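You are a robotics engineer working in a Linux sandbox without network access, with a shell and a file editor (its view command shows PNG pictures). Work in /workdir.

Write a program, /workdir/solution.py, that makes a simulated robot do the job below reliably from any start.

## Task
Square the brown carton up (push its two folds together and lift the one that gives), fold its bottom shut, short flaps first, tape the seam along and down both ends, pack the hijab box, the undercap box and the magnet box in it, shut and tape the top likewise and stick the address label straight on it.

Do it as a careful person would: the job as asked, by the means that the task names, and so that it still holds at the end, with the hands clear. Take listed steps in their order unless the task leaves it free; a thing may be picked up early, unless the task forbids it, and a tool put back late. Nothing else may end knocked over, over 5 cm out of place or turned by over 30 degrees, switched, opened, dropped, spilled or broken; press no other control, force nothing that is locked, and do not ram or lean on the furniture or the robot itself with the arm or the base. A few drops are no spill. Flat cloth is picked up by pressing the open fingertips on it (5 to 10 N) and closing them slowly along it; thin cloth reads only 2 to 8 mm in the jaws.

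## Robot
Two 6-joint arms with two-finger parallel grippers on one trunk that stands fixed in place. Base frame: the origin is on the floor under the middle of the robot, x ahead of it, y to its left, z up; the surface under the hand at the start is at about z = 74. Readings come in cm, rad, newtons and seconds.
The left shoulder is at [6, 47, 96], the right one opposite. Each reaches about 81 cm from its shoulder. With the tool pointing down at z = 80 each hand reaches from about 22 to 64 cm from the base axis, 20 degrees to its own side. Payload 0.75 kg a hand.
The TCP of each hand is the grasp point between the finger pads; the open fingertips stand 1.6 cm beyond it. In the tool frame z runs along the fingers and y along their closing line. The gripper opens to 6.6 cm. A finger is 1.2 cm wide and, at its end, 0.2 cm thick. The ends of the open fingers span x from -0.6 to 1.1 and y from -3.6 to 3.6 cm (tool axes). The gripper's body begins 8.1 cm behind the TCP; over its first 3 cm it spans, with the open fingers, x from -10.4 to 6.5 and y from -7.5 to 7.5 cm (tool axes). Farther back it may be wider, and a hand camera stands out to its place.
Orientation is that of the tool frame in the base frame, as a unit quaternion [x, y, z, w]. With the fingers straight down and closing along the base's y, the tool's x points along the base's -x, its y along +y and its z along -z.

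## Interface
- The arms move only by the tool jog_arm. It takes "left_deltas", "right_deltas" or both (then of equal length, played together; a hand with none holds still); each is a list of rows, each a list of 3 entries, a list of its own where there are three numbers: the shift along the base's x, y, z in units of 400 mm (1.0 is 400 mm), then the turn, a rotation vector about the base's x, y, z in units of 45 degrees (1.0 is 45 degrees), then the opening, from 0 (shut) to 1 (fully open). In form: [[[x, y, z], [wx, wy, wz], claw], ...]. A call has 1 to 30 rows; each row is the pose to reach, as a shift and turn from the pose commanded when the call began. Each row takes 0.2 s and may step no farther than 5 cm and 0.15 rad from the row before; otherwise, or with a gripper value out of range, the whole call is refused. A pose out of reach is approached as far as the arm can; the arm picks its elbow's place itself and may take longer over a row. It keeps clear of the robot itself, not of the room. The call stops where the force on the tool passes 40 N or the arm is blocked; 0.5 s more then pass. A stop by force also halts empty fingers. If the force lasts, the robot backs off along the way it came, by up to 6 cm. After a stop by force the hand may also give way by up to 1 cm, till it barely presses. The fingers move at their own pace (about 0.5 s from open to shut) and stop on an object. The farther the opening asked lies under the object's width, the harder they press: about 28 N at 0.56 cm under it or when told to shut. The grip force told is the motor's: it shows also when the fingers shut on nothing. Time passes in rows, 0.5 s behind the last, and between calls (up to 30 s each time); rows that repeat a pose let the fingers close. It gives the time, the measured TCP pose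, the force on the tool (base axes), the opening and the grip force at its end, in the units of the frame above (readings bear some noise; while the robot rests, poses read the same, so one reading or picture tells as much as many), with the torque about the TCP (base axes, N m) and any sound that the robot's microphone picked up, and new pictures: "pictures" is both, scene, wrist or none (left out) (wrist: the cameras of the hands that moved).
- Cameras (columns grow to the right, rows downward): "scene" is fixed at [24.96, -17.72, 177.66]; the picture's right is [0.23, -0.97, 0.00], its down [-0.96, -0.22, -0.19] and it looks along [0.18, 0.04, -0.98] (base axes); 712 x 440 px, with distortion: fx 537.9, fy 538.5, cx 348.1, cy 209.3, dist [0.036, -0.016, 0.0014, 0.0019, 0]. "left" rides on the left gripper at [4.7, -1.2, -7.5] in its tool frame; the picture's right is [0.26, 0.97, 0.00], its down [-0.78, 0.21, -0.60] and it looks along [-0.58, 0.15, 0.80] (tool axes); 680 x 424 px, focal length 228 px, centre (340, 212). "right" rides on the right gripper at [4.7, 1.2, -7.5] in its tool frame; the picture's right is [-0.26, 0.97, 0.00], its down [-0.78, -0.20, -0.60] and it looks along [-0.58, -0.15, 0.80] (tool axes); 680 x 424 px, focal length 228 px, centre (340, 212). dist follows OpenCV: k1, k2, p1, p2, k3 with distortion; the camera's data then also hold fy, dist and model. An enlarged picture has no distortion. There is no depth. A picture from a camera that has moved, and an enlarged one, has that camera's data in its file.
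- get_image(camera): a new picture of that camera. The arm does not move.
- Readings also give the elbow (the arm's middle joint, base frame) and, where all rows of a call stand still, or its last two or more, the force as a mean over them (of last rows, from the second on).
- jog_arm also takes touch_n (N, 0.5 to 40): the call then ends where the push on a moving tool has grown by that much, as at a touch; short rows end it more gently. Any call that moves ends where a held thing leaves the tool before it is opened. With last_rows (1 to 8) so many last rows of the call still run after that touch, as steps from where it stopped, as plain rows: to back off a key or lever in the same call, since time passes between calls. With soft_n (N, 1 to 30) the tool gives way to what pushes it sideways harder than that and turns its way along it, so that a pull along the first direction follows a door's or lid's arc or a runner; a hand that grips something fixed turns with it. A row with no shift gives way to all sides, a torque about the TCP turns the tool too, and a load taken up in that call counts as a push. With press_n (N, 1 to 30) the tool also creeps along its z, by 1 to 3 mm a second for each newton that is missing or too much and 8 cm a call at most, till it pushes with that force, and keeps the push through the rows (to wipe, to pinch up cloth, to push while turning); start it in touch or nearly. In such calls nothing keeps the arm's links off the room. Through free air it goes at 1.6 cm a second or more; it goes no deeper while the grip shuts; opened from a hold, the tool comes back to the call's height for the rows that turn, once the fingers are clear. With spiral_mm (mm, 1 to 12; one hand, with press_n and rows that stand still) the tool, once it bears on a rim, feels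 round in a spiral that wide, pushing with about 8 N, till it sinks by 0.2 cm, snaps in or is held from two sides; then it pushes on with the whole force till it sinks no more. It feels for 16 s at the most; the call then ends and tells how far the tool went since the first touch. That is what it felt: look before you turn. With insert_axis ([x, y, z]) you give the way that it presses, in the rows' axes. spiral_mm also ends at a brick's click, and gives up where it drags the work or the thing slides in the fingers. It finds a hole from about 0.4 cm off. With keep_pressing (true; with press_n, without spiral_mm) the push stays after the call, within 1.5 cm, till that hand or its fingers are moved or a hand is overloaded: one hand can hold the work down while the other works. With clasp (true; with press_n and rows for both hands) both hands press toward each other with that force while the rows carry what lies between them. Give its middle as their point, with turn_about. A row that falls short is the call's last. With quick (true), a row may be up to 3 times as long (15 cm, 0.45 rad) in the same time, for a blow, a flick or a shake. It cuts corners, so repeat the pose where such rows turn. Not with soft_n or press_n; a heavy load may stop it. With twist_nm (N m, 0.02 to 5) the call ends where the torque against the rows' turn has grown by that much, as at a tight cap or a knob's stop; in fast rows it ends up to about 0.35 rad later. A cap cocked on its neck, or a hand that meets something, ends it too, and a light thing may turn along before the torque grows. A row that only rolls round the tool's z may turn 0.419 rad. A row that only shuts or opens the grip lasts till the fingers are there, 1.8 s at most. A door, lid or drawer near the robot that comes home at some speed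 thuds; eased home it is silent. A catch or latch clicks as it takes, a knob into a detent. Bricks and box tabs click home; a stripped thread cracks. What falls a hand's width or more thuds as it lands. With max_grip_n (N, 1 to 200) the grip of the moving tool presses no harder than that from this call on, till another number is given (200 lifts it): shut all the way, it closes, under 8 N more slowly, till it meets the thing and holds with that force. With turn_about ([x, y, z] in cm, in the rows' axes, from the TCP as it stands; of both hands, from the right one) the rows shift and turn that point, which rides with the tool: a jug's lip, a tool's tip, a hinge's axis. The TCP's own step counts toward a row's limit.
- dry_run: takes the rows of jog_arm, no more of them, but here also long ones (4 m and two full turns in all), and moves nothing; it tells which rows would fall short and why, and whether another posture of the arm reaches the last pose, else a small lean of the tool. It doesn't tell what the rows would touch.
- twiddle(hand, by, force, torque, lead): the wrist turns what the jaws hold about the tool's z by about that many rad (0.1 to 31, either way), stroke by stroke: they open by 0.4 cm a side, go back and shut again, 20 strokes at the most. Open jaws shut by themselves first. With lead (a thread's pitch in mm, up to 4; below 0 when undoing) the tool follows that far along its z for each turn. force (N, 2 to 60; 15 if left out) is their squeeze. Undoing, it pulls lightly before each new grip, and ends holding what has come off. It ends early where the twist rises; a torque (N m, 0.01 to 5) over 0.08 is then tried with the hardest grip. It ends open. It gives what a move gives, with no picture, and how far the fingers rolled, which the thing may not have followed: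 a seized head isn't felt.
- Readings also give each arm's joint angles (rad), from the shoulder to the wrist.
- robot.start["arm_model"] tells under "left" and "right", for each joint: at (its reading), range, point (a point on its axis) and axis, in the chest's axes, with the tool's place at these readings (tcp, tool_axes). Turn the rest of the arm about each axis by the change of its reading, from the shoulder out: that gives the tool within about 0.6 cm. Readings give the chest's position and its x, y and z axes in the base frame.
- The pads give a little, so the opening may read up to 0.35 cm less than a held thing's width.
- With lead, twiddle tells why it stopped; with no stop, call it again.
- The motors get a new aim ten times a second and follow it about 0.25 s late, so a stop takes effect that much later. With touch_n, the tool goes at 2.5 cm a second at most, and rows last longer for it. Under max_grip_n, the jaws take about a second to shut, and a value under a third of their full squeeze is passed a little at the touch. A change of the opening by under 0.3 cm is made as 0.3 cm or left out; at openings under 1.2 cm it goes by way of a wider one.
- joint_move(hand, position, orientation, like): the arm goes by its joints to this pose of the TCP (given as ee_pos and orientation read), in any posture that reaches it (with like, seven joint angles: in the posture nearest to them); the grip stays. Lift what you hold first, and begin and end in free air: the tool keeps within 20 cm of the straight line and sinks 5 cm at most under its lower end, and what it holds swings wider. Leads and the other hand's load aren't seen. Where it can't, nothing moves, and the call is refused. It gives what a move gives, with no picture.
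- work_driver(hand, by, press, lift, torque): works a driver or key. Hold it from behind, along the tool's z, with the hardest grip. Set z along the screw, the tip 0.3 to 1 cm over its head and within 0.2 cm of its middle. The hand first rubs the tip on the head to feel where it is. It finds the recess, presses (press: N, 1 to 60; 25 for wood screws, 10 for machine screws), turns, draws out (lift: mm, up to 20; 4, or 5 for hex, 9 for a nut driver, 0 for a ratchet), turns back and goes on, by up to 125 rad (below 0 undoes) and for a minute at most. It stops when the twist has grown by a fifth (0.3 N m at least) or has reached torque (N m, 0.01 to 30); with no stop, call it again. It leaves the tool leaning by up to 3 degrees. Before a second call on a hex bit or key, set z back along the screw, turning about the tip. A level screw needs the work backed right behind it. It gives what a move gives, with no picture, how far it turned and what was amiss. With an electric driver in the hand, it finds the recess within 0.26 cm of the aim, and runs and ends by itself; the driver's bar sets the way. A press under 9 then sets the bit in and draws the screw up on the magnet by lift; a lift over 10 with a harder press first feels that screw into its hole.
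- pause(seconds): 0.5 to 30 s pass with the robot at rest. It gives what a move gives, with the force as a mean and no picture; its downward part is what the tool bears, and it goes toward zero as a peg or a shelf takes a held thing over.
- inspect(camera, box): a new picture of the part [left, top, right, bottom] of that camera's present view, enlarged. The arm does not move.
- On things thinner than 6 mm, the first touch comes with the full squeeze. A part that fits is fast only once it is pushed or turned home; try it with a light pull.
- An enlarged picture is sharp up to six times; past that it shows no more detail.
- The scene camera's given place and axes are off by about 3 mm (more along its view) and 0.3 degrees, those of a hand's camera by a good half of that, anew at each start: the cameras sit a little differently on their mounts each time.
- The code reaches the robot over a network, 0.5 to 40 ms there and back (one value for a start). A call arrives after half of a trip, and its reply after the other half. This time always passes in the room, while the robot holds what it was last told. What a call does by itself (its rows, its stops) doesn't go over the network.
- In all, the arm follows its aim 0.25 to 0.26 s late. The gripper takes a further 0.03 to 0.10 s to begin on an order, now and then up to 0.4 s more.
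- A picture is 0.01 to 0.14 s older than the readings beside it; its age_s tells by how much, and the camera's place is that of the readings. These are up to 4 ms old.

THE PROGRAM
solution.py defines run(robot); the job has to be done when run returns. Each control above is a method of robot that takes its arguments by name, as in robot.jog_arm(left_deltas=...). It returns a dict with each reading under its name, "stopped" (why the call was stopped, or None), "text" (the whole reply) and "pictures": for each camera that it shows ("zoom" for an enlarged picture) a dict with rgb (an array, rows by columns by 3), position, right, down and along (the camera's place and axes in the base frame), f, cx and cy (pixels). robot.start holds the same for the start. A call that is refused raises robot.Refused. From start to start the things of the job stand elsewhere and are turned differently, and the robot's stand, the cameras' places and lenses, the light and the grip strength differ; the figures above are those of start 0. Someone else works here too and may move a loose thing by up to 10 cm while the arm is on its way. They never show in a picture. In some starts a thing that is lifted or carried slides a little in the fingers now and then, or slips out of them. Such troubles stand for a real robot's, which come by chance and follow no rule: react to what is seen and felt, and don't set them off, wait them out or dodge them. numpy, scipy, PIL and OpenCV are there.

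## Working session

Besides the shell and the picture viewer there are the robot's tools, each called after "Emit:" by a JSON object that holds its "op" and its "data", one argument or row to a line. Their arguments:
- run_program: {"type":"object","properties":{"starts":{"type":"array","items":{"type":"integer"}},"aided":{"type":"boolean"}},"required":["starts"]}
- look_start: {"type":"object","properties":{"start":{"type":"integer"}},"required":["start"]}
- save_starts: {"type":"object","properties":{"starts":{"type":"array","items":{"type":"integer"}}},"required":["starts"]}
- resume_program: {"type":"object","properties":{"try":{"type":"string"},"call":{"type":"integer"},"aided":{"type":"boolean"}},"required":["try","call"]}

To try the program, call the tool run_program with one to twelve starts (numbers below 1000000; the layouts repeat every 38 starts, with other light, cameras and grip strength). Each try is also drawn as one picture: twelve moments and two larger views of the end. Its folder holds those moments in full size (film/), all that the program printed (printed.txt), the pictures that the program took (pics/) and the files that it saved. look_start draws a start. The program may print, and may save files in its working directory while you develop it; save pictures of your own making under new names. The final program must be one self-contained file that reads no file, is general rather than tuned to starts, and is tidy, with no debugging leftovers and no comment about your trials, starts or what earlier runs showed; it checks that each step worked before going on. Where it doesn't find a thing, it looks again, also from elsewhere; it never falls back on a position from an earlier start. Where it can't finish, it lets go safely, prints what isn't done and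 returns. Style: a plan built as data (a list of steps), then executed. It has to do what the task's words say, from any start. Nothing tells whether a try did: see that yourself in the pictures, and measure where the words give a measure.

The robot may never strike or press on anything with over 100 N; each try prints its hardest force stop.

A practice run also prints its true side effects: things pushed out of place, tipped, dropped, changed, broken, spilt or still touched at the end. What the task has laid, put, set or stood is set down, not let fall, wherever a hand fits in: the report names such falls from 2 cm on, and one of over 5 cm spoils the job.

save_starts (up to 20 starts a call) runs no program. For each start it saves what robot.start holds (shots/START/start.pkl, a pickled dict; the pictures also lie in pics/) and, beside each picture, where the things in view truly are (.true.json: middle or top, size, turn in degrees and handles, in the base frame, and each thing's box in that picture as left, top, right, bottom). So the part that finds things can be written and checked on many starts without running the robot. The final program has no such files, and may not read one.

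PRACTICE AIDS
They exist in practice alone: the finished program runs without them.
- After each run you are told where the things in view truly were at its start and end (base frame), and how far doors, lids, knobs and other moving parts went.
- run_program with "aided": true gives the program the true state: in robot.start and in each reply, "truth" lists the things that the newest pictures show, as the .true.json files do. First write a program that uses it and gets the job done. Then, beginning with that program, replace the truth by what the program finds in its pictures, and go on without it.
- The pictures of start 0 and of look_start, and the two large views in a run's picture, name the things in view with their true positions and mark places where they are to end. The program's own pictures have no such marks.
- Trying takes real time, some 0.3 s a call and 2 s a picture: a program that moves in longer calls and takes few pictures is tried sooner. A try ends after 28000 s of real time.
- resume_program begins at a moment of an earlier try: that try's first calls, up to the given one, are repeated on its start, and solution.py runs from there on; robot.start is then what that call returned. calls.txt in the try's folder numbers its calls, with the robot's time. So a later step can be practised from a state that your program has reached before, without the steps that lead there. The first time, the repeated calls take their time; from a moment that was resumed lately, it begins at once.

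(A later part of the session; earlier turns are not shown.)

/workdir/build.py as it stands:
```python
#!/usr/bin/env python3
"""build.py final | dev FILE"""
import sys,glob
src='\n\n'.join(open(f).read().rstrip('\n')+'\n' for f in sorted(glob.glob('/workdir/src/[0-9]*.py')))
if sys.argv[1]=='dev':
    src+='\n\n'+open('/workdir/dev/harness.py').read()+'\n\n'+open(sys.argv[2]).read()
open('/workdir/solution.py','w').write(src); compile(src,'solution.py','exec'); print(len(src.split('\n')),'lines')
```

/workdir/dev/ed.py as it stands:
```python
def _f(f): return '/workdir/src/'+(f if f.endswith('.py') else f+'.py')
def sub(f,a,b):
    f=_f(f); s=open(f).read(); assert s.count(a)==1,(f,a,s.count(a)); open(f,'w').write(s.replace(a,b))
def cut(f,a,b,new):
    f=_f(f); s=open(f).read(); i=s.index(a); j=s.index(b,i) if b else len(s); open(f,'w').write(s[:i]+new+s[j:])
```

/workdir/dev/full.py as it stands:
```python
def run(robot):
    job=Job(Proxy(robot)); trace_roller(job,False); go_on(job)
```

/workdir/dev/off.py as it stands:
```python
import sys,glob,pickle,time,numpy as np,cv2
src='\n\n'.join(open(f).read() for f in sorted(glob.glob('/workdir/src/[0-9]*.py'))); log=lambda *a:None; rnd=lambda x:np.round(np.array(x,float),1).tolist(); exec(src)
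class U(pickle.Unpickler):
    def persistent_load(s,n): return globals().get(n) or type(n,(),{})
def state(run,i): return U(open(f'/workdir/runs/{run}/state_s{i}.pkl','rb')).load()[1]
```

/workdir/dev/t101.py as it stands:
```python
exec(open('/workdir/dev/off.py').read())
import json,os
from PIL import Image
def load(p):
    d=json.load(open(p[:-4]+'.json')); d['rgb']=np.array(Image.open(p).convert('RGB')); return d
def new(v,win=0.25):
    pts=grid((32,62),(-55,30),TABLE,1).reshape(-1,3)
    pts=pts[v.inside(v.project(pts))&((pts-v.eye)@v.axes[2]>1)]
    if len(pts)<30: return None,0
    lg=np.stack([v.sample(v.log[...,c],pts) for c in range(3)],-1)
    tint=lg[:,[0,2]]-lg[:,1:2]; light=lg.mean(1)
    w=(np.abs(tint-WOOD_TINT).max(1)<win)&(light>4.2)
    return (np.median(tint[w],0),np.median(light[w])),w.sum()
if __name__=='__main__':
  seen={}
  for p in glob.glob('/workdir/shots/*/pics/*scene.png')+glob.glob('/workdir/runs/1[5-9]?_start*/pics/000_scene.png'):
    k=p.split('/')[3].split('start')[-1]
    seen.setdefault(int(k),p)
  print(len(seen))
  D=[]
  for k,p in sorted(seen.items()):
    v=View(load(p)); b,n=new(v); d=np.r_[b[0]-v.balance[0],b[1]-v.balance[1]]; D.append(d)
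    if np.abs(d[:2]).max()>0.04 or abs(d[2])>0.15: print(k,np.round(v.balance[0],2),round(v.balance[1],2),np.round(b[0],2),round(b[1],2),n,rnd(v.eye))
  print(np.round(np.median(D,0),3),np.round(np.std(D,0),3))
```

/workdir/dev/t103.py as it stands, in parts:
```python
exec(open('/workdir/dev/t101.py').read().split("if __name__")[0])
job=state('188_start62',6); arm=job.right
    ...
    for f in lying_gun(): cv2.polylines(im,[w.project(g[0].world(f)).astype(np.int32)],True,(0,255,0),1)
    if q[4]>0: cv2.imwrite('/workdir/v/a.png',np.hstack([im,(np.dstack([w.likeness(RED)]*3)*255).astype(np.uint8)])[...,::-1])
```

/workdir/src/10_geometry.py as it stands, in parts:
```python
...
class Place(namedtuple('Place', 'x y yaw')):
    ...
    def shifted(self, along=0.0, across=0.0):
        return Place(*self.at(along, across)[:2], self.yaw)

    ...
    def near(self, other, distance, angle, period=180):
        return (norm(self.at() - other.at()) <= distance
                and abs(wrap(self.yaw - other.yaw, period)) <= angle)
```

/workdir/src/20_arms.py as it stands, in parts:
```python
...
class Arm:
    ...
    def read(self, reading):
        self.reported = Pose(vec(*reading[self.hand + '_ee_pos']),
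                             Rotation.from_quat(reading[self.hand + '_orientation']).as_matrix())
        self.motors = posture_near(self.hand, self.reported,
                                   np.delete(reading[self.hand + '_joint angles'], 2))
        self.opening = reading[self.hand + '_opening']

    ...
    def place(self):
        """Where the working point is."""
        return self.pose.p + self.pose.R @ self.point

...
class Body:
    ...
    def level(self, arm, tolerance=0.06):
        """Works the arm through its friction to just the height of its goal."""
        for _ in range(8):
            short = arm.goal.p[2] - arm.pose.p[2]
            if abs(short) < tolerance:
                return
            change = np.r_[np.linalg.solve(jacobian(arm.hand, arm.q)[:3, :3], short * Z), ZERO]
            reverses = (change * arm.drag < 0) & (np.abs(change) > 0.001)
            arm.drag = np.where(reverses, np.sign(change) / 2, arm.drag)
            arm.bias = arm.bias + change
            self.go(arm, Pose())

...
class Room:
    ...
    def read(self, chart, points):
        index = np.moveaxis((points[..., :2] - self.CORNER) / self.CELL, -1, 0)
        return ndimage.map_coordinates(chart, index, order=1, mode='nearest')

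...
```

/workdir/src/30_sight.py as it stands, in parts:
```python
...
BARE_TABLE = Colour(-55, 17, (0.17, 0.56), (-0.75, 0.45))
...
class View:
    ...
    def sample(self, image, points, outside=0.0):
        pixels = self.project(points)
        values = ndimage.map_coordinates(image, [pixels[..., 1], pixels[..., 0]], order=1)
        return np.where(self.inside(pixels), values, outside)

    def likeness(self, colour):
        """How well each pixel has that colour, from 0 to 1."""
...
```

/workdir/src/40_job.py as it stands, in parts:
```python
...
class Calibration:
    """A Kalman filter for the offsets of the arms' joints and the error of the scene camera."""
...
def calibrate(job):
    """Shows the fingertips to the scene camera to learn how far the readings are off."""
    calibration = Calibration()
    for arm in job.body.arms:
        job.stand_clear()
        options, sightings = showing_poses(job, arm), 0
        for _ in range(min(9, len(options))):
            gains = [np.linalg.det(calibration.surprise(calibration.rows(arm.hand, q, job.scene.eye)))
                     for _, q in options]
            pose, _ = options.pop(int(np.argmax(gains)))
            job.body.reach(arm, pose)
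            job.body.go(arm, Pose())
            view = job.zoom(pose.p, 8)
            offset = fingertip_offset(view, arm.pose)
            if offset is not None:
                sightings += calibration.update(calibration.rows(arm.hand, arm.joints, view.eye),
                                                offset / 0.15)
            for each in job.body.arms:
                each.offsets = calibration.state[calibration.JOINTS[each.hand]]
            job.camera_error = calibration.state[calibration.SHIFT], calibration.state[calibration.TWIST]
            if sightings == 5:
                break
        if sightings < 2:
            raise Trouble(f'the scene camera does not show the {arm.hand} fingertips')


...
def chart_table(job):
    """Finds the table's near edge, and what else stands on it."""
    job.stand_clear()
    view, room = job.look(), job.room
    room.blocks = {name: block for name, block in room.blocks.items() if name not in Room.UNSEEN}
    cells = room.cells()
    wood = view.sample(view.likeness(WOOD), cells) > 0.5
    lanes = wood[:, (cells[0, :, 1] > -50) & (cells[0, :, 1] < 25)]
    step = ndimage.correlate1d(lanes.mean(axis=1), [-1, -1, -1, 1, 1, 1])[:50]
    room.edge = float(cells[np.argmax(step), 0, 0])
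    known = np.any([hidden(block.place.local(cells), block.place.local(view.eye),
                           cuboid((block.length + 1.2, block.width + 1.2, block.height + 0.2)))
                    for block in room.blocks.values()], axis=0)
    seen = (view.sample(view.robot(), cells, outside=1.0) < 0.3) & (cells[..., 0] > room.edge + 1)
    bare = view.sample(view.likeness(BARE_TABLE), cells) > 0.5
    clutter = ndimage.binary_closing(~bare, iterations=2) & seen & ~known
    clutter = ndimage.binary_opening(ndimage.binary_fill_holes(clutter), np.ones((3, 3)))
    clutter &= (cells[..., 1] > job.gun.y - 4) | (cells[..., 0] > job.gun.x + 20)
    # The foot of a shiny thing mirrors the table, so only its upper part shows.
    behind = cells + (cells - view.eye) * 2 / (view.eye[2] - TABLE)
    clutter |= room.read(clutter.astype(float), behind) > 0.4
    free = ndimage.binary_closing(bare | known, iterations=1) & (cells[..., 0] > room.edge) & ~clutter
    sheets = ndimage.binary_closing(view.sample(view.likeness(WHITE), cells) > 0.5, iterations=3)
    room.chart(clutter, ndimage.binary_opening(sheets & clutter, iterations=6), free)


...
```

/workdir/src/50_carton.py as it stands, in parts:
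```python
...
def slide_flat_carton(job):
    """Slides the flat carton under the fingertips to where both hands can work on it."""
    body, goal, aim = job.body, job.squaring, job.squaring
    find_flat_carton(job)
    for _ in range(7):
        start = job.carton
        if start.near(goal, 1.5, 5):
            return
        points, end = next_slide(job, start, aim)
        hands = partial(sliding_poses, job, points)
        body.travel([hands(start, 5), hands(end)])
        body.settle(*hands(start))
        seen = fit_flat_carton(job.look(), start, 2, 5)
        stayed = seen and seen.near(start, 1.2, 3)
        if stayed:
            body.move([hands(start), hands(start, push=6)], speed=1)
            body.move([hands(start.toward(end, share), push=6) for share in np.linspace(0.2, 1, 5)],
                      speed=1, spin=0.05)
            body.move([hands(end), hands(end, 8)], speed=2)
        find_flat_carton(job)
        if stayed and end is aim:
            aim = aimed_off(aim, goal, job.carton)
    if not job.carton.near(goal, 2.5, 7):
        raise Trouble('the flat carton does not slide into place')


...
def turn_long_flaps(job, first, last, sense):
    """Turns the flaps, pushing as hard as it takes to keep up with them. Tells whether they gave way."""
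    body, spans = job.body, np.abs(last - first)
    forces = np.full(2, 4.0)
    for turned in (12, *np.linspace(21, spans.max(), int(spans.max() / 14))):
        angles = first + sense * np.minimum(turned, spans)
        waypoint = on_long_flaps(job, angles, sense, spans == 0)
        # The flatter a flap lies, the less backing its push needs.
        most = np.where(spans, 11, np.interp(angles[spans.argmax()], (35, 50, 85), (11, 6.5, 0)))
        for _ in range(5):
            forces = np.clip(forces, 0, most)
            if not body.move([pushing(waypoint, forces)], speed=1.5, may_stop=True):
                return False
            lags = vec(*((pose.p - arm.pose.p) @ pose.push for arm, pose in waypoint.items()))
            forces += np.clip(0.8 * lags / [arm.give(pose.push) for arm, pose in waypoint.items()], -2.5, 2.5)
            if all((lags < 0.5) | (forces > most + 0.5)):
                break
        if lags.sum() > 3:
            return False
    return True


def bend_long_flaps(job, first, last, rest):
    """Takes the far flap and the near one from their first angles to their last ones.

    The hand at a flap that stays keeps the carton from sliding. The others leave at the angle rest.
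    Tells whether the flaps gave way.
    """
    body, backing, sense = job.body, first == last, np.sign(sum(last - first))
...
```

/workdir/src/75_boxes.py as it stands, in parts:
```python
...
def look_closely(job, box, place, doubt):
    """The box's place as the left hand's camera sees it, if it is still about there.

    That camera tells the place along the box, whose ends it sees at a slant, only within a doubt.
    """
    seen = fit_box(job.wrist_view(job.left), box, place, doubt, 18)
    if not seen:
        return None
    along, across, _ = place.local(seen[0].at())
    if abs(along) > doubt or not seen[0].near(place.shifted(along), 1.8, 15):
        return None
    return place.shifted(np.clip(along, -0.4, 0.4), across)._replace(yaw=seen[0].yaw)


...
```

View /workdir/runs/188_start75/film.png

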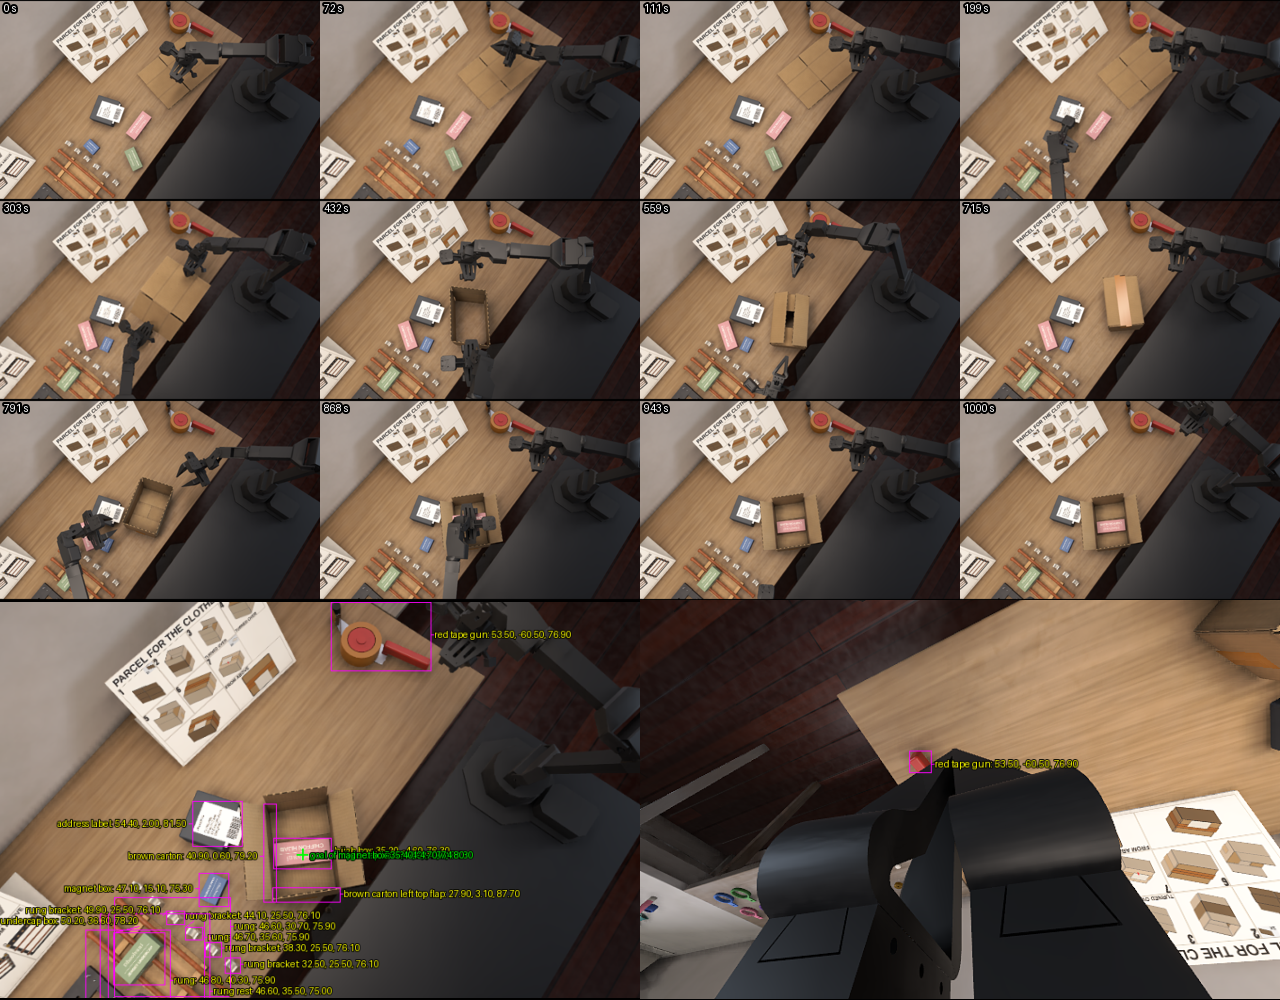

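```bash
cd /workdir; cat > dev/t104.py <<'E'
exec(open('/workdir/dev/t101.py').read().split("if __name__")[0])
import re
ims=[]
runs=sys.argv[1:] or ['188_start75']
for run in runs:
    job=state(run,1)
    ps=sorted(glob.glob(f'/workdir/runs/{run}/pics/*_scene.png'))
    # the chart's picture is job.scene
    v=job.scene
    job.stand_clear=lambda *a,**k:None; job.look=lambda:v
    chart_table(job); room=job.room
    cells=room.cells()
    rgb=np.stack([v.sample(v.rgb[...,c].astype(np.float32),cells) for c in range(3)],-1)
    out=rgb.copy()
    low=room.clutter[room.LOW]<=0; out[low]=out[low]*0.5+(127,0,0)
    fr=room.free>0; e=fr^ndimage.binary_erosion(fr); out[e]=(0,255,0)
    f=lambda a:cv2.resize(a[:125,30:270][::-1,::-1].astype(np.uint8),None,fx=float(os.environ.get('S',2.9)),fy=float(os.environ.get('S',2.9)),interpolation=cv2.INTER_NEAREST)
    o=np.ascontiguousarray(f(out)); cv2.putText(o,run[9:],(3,12),0,0.5,(255,255,0),1)
    ims+= [o] if len(runs)>1 else [f(rgb),o,f(np.dstack([np.clip(v.sample(v.depth,cells)*300,0,255)]*3)),f(np.dstack([np.clip((v.sample(v.hue,cells)+75)*5,0,255)]*3))]
c=2 if len(runs)==1 else 4
while len(ims)%c: ims.append(ims[0]*0)
cv2.imwrite('/workdir/v/a.png',np.vstack([np.hstack(ims[i:i+c]) for i in range(0,len(ims),c)])[...,::-1])
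E
python dev/t104.py
```

```text
(no output)
```

View /workdir/v/a.png

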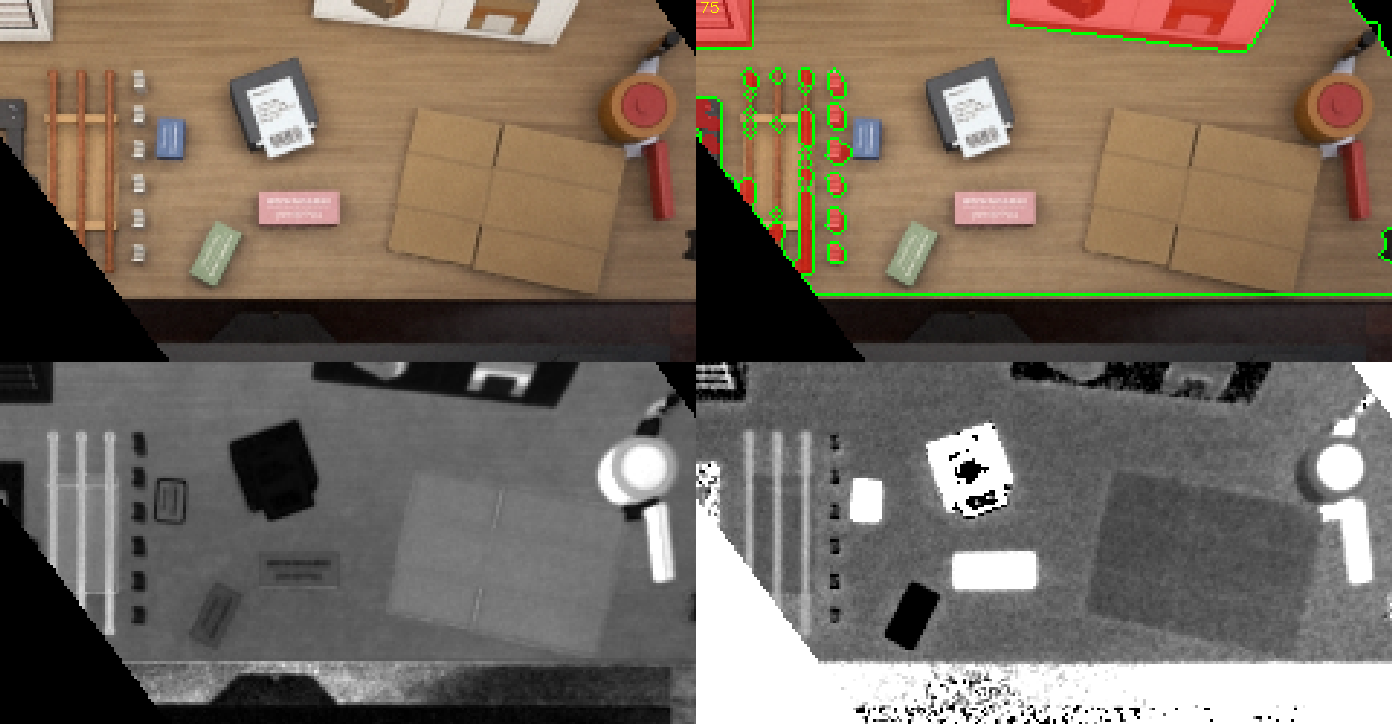

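```bash
cd /workdir/dev; python - <<'E'
from ed import *
sub('40_job','''    bare = view.sample(view.likeness(BARE_TABLE), cells) > 0.5
    clutter = ndimage.binary_closing(~bare, iterations=2) & seen & ~known
''','''    bare, depth = view.sample(view.likeness(BARE_TABLE), cells) > 0.5, view.sample(view.depth, cells)
    bare &= depth < 1.42 * np.median(depth[bare & seen & ~known])
    clutter = ndimage.binary_closing(~bare & seen & ~known, iterations=4) & ~known
''')
E
cd ..; S=1.45 python dev/t104.py $(ls -d runs/188_start* runs/185_start* runs/18[0-4]_start* runs/17?_start* | while read d; do [ -f $d/state_s1.pkl ] && echo ${d#runs/}; done | awk -F start '!s[$2]++' | head -28)
```

```text
(no output)
```

View /workdir/v/a.png

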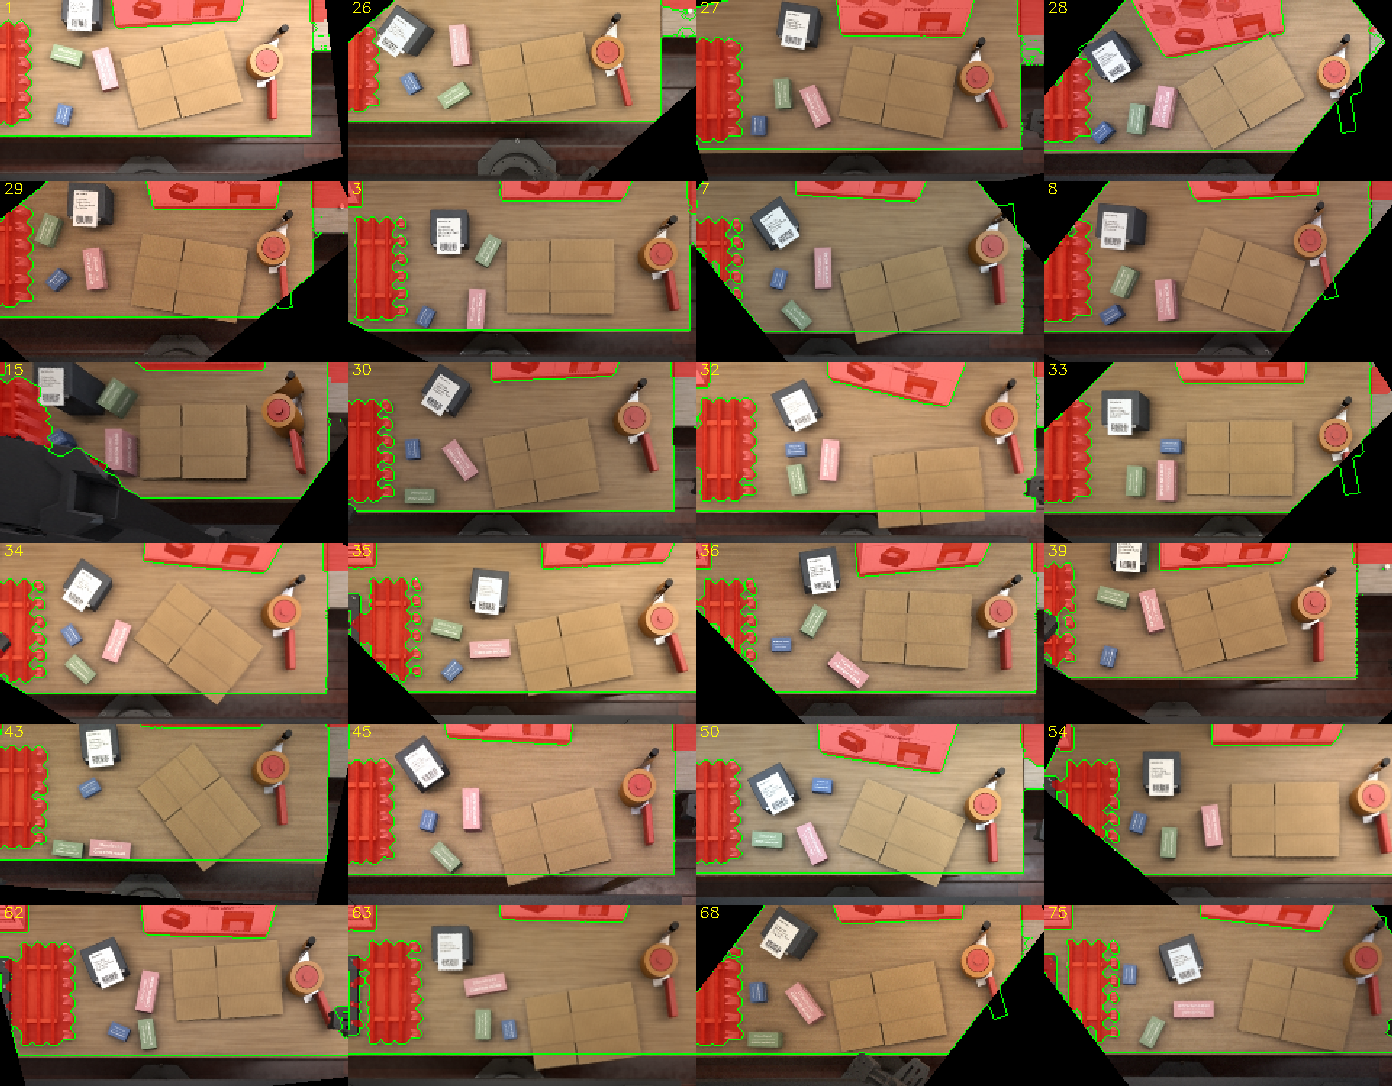

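```bash
cd /workdir; for s in 43 50 54 45; do echo "== $s"; ./lg 188_start$s 190 | grep -B4 -A3 '^XX' | cut -c1-190; done; ./lg 188 200 | grep -c '!!'; ./lg 188 150 | grep '!!' | sed 's/call [0-9]*//;s/row [0-9]*//g' | sort | uniq -c | sort -rn | head; cat src/80_label.py
```

```text
== 43
   stand ([35.7 -5.5 -43.1] (-36 0 -48 0 0)) TRUE [35.9 -4.9 -43] {btf: -40 bw: 92 rw: 88} (79.2 90)
>> 11 pack the hijab box call 420 t=816
   stand ([35.8 -5.4 -42.8] (-42 0 -48 0 0)) TRUE [35.9 -4.9 -43] {btf: -40 bw: 92 rw: 88} (79.2 90)
   look_closely hijab box None exp [57.1 26.6 -17.7] TRUE ([65.2 28.1 75.9] 163 0)
XX call 431 Trouble(the hijab box is no longer where it was) hover_over:2576 < take_box:2590 < pack:2753
   stand ([35.8 -5.4 -42.5] (-42 0 -48 0 0)) TRUE [35.9 -4.9 -43] {btf: -40 bw: 92 rw: 88} (79.2 90)
   look_closely hijab box [65 27.5 -17.3] exp [65.3 27.7 -17.9] TRUE ([65.2 28.1 75.9] 163 0)
   confirm [0.8 0.5 0] -2 0.28 0.27
== 50
   squeeze 4 missing -0.4 F [2 4.1 1.4] [-0.1 -3.7 -1.5] lag [0 0.2] give 0.6 0.17
   stand ([37 -4.2 -48.5] (0 0 0 6 0)) TRUE [37 -3.6 -49] {btf: 1} (79.2 90)
   confirm [-0.7 -0.2 0] -2 0.37 0.35
   stand ([36.3 -5.4 -41.6] (-36 0 24 6 0)) TRUE [36.3 -4.9 -44] {btf: -40 bw: 92} (79.2 90)
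XX call 432 Trouble(the long flaps do not stay spread) spread_long_flaps:1943
   stand ([36.3 -5.4 -41.9] (-36 0 24 6 0)) TRUE [36.3 -4.9 -44] {btf: -40 bw: 92} (79.2 90)
   confirm [-0 0.2 0] -1 0.57 0.57
   squeeze 4 missing 1.1 F [1.7 -1.4 -4.3] [2.2 -3.4 0.1] lag [-0.2 0.4] give 0.15 0.33
== 54
   nudge_box right tip [42.1 -12.2 75.2] shift [-1.1 8.2 0] press 0 end [40.5 -0.7 -172.2] z [0.9 2.4 -9.7]
   find_boxes h [41.5 -0.7 164.5] T ([41.7 -0.5 75.9] -15) u [35.9 6.7 177] T ([36 6.8 75.7] -3) m [42.9 17.2 163.8] T ([42.9 17.3 75.3] 164)
   choose_parking [37 -6 -50] [39 -13 -73] m [0 -1] [56.5 20 270] h [28 4.6] [37.5 17 315] u [0 0] [47.5 19 300]
   look_closely magnet box None exp [42.9 17.2 163.8] TRUE ([47.5 9.9 75.3] 157 0)
XX call 93 Trouble(the magnet box is no longer where it was) hover_over:2576 < take_box:2590 < make_room:2694
   find_boxes h [41.5 -0.7 164.6] T ([41.7 -0.5 75.9] -15) u [35.9 6.6 176.9] T ([36 6.8 75.7] -3) m [47.5 9.7 156.8] T ([47.5 9.9 75.3] 157)
   choose_parking [37 -6 -50] [39 -13 -73] h [28 4.6] [37.5 17 315] u [0 0] [48.5 19 315] m [28 -1] [57.5 19 270]
   look_closely hijab box [41.7 -0.9 -13.2] exp [41.5 -0.7 -15.4] TRUE ([41.7 -0.5 75.9] -15 0)
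--
   stand ([37.1 -6.1 -55.7] (np.float64(-6) 90 54 85 0)) TRUE [36.7 -5.8 -54] {fbf: 1 rbf: 94 rw: 87} (86.6 90)
   confirm [0.2 0.2 0] 0 0.56 0.57
   !! call 271 stopped in row 1 (left hand): the arm was blocked (hand on something outside) 
   stand ([36.3 -6.6 -55.5] (np.float64(-6) 90 54 85 0)) TRUE [35.7 -6.4 -54] {fbf: 4 rbf: 94 rw: 88 bbf: 53} (86.6 90)
XX call 278 Trouble(the long flaps do not fold down) fold_long_flaps:1934
   stand ([36.2 -6.6 -56.6] (np.float64(-6) 90 54 85 0)) TRUE [35.7 -6.4 -54] {fbf: 4 rbf: 94 rw: 88 bbf: 53} (86.6 90)
   confirm [0.3 0.2 0] 0 0.58 0.57
   stand ([35.6 -6.7 -59.9] (np.float64(50) 90 np.float64(54) 90 0)) TRUE [35.4 -6.4 -59] {rbf: 94 fbf: 53 rw: 89 bbf: 53} (86.6 90)
== 45
   squeeze 4 missing -0.1 F [1.9 3.6 1.4] [-1.8 -5.3 0.4] lag [-0.1 0.2] give 0.58 0.17
   stand ([36.9 -4.3 -47.7] (0 0 0 0 0)) TRUE [37.1 -4 -49] {btf: 1} (79.2 90)
   confirm [-0.4 0.1 0] -1 0.35 0.35
   !! call 420 stopped in row 3 (left hand): the force on the tool passed its limit at 43 N 
XX call 420 Trouble(the arm stopped (stopped in row 3 (left hand): the force on the tool passed its limit at 43 N)) move:436 < bend_long_flaps:1905 < spread_long_flaps:1940
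   stand ([36.9 -4.7 -47.4] (0 0 -12 0 0)) TRUE [37.3 -4.3 -49] {btf: -1} (79.2 90)
   confirm [-0 0.4 0] -2 0.39 0.4
   stand ([35 -7.8 -40.4] (-36 0 -48 0 0)) TRUE [35.1 -7.5 -41] {btf: -40 bw: 92 rw: 88} (79.2 90)
6
      1    !!  stopped in  (left hand): the held thing left the tool 
      1    !!  stopped in  (left hand): the force on the tool passed its limit at 50 N 
      1    !!  stopped in  (left hand): the force on the tool passed its limit at 47 N 
      1    !!  stopped in  (left hand): the force on the tool passed its limit at 45 N 
      1    !!  stopped in  (left hand): F40 
      1    !!   heard: snap
# --------------------------------------------------------------------------------------------
# The label
# --------------------------------------------------------------------------------------------

LABEL_HOLD = 1.6
LABEL_SPOT = (-0.5, 2.7)
RUBBING_FORCE = 8

# Where the label's far end hangs, from the fingertips that hold it.
LABEL_DROOP = vec(6.6, 0, -6.0)


def fit_label(view, guess, up, reach):
    place, score = Edges(view, WHITE).fit(label_face(up), guess, reach, 4 * reach)
    return place if score > 0.35 else None


def take_label(job):
    """Pinches the label's free end and peels it off its feeder."""
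    body, arm = job.body, job.left
    find_label(job)
    label = job.label

    def path(tilt, roll):
        return [tip_at(label.at(along + LABEL_HOLD - LABEL_SIZE[0] / 2, 0, FEEDER_HEIGHT + up),
                       lean(label.u, tilt, roll), 0.5) for along, up in ((-5.5, 7), (-4, 0), (0, 0))]

    paths = [path(tilt, roll) for tilt in (68, 60, 52) for roll in (-90, 90)]
    roomy = [poses for poses in paths if min(
        job.room.clearance(outer_points(pose), ['label', 'feeder']) for pose in poses) > 0.8]
    above, before, pinch = easiest('left', roomy or paths[-2:])
    body.reach(arm, above, before, pinch)
    body.go(arm, before)
    body.settle(arm)
    seen = fit_label(job.look(), label, FEEDER_HEIGHT, 2)
    if not seen or not seen.near(label, 1.2, 5):
        body.go(arm, above)
        raise Trouble('the label is no longer where it was')
    body.go(arm, pinch, speed=1)
    body.settle(arm)
    body.go(arm, Pose(grip=0), hold=5, max_grip_n=200)
    arm.carry(TIP * Z, 0.0, ZERO, (label.axes @ LABEL_DROOP @ pinch.R)[None])
    job.held = 'label'
    body.go(arm, *(Pose(pinch.p + along * label.u + up * Z) for along, up in ((0, 1.5), (-2.6, 5), (-9.6, 12))),
            speed=1)


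def hanging_label(view, tip, yaw):
    """The place of the far end of the label that hangs from the fingertips, or None."""
    end, back = vec(0, LABEL_SIZE[1] / 2, tip[2] - TABLE + LABEL_DROOP[2]), vec(-1, 0, 1)
    corners = [end * (1, side, 1) for side in (1, -1)]
    edges = [np.array(corners)] + [np.array([corner, corner + back]) for corner in corners]
    place, score = Edges(view, WHITE).fit(edges, Place(*tip[:2], yaw).shifted(LABEL_DROOP[0]), 3.5, 20)
    return place if score > 0.5 else None


def dab(job, arm, pose):
    """Lifts the fingertips and presses them down on a spot."""
    job.body.go(arm, Pose(arm.goal.p * (1, 1, 0) + (pose.p[2] + 1.5) * Z, push=ZERO),
                moved(pose, 1.5 * Z), speed=2)
    for _ in range(3):
        job.body.go(arm, pose._replace(push=-RUBBING_FORCE * Z), speed=1)
        deep = arm.lag()[2]
        pose = moved(pose, -deep * Z)
        if abs(deep) < 0.25:
            break


def stick_label(job):
    """Lays the label on the carton, pins its far end, lets go and presses it down all over."""
    body, left, right, top = job.body, job.left, job.right, job.rim + 0.2
    spot = job.carton.shifted(*LABEL_SPOT)

    def holding(place, along, up, grip=0):
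        return tip_at(place.at(along, 0, top + up), lean(place.u, 68, -90), grip)

    def pressing(along, grip, up=0.0):
        return tip_at(spot.at(along, 0, top + up), lean(-spot.u, 25), grip)

    hand = spot
    job.stand_clear(spot.world(grid((-END, END), (-SIDE, SIDE), top, 3).reshape(-1, 3)), [right])
    body.reach(left, holding(hand, -1, 12), holding(hand, -3, 1.6))
    confirm_carton(job)
    for _ in range(3):
        body.go(left, holding(hand, -1, 8.5), speed=2)
        body.settle(left)
        end = hanging_label(job.zoom(spot.at(up=top), 13), left.place(), hand.yaw)
        if not end:
            raise Trouble('the label does not hang from the fingers')
        log('   hanging', rnd(spot.local(end.at())), round(end.yaw - spot.yaw, 1))
        askew, aside = wrap(end.yaw - spot.yaw), spot.local(end.at())[1]
        if abs(askew) < 1.2 and abs(aside) < 0.4:
            break
        hand = hand.shifted(0, (LABEL_DROOP[0] - 1) * sin_cos(askew)[0] - aside)._replace(yaw=hand.yaw - askew)
    body.go(left, *(holding(hand, along, up) for along, up in ((-1, 6.5), (-2, 4.5), (-2.7, 2.8), (-3, 1.6))),
            speed=1)
    body.reach(right, pressing(4.6, 0.5, 8), pressing(-4.8, 0.5))
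    body.go(right, pressing(4.6, 0.5, 3))
    body.settle(right)
    dab(job, right, pressing(4.6, 0.5))
    left.empty()
    job.held = None
    body.go(left, Pose(grip=0.15), hold=2)
    body.go(left, holding(hand, -7, 1.6, 0.15), holding(hand, -13, 4, 0.15), holding(hand, -15, 12, 0.15), speed=1)
    for grip, sense in ((0.3, -1), (0.9, 1)):
        for along in sense * np.linspace(-4.8, 4.8, 5):
            dab(job, right, pressing(along, grip))
    body.go(right, Pose(push=ZERO), pressing(4.8, 0.9, 10))


def label_carton(job):
    if job.held:
        find_carton(job)
    else:
        shift_carton(job, taping_place(job), 5, 8)
        take_label(job)
    stick_label(job)


def check_label(job):
    find_carton(job)
    spot = job.carton.shifted(*LABEL_SPOT)
    label = job.find('label', lambda view: fit_label(view, spot, job.rim + 0.2, 4), spot.at(up=job.rim), 13)
    log('   label', rnd(job.carton.local(label.at())), round(label.yaw - spot.yaw, 1))
    if not label.near(spot, 3, 5):
        raise Trouble('the label is not straight')
```

```bash
cd /workdir; cat endpics; cat > dev/t105.py <<'E'
import sys,glob,cv2,numpy as np
rows=[]
for r in sorted(glob.glob(f'/workdir/runs/{sys.argv[1]}_start*')):
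    if 'UNDONE' in open(r+'/printed.txt').read() or 'Not done' in open(r+'/printed.txt').read(): continue
    ps=sorted(glob.glob(r+'/pics/*.png'),key=lambda p:int(p.split('/')[-1].split('_')[0]))
    z=[p for p in ps if 'zoom' in p][-1]
    # the last pair of pictures of both hands, taken one after the other
    pairs=[(a,b) for a,b in zip(ps,ps[1:]) if 'left' in a and 'right' in b and '000_' not in a]
    ims=[cv2.resize(cv2.imread(z),(280,173),interpolation=cv2.INTER_AREA)]
    for pr in (pairs[0],pairs[-1]):
        for p in pr: ims.append(cv2.resize(cv2.imread(p)[20:320,190:490],(173,173),interpolation=cv2.INTER_AREA))
    im=np.hstack(ims); cv2.putText(im,r.split('start')[1],(3,14),0,0.5,(0,255,255),1); rows.append(im)
s=float(sys.argv[2]) if len(sys.argv)>2 else 0.75
if len(rows)%2: rows.append(rows[0]*0)
cv2.imwrite('/workdir/v/a.png',cv2.resize(np.vstack([np.hstack(rows[i:i+2]) for i in range(0,len(rows),2)]),None,fx=s,fy=s,interpolation=cv2.INTER_AREA))
E
python dev/t105.py 188 0.8
```

```text
#!/bin/bash
# endpics run : montage of last seam zoom and wall views
d=$(ls -d /workdir/runs/$1* | tail -1); cd /workdir
python dev/mont.py $(basename $d) 3 ${2:-0.7} $(cd $d; ls pics/*_zoom.png | sort -V | tail -1; ls pics/*_left.png | sort -V | tail -1; ls pics/*_right.png | sort -V | tail -1)
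```

View /workdir/v/a.png

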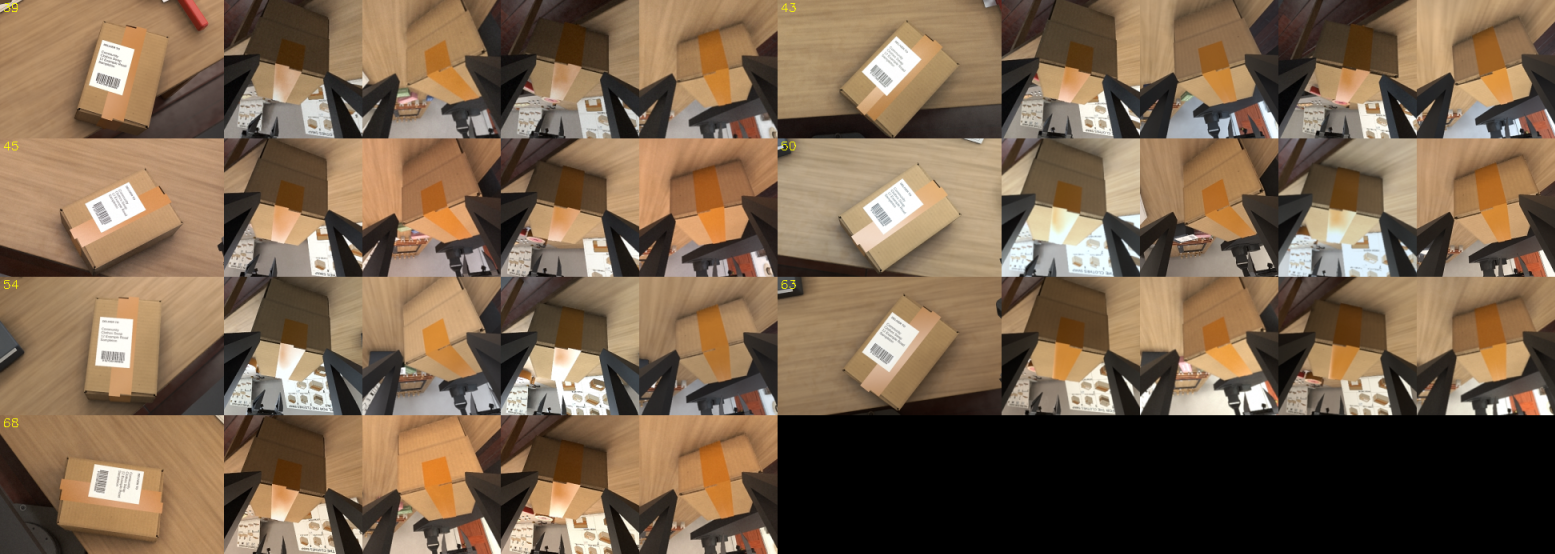

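```bash
cd /workdir/dev; python - <<'E'
from ed import *
sub('75_boxes',"not seen[0].near(place.shifted(along), 1.8, 15):","not seen[0].near(place.shifted(along), 1.2 + doubt / 3, 15):")
sub('50_carton','''    for _ in range(7):
        start = job.carton
        if start.near(goal, 1.5, 5):''','''    for _ in range(8):
        start = job.carton
        if start.near(goal, 1.5, 5):''')
sub('50_carton',"stayed = seen and seen.near(start, 1.2, 3)","stayed = seen and seen.near(start, 1.7, 4)")
sub('40_job','''    calibration = Calibration()
    for arm in job.body.arms:
''','''    calibration = Calibration()
    calibration.hand_to(job)
    for arm in job.body.arms:
''')
sub('40_job','''            for each in job.body.arms:
                each.offsets = calibration.state[calibration.JOINTS[each.hand]]
            job.camera_error = calibration.state[calibration.SHIFT], calibration.state[calibration.TWIST]
''','''            calibration.hand_to(job)
''')
sub('40_job','''        return True


def showing_poses''','''        return True

    def hand_to(self, job):
        for arm in job.body.arms:
            arm.offsets = self.state[self.JOINTS[arm.hand]]
        job.camera_error = self.state[self.SHIFT], self.state[self.TWIST]


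def showing_poses''')
E
cd ..; python build.py dev dev/full.py
```

```text
3173 lines
```

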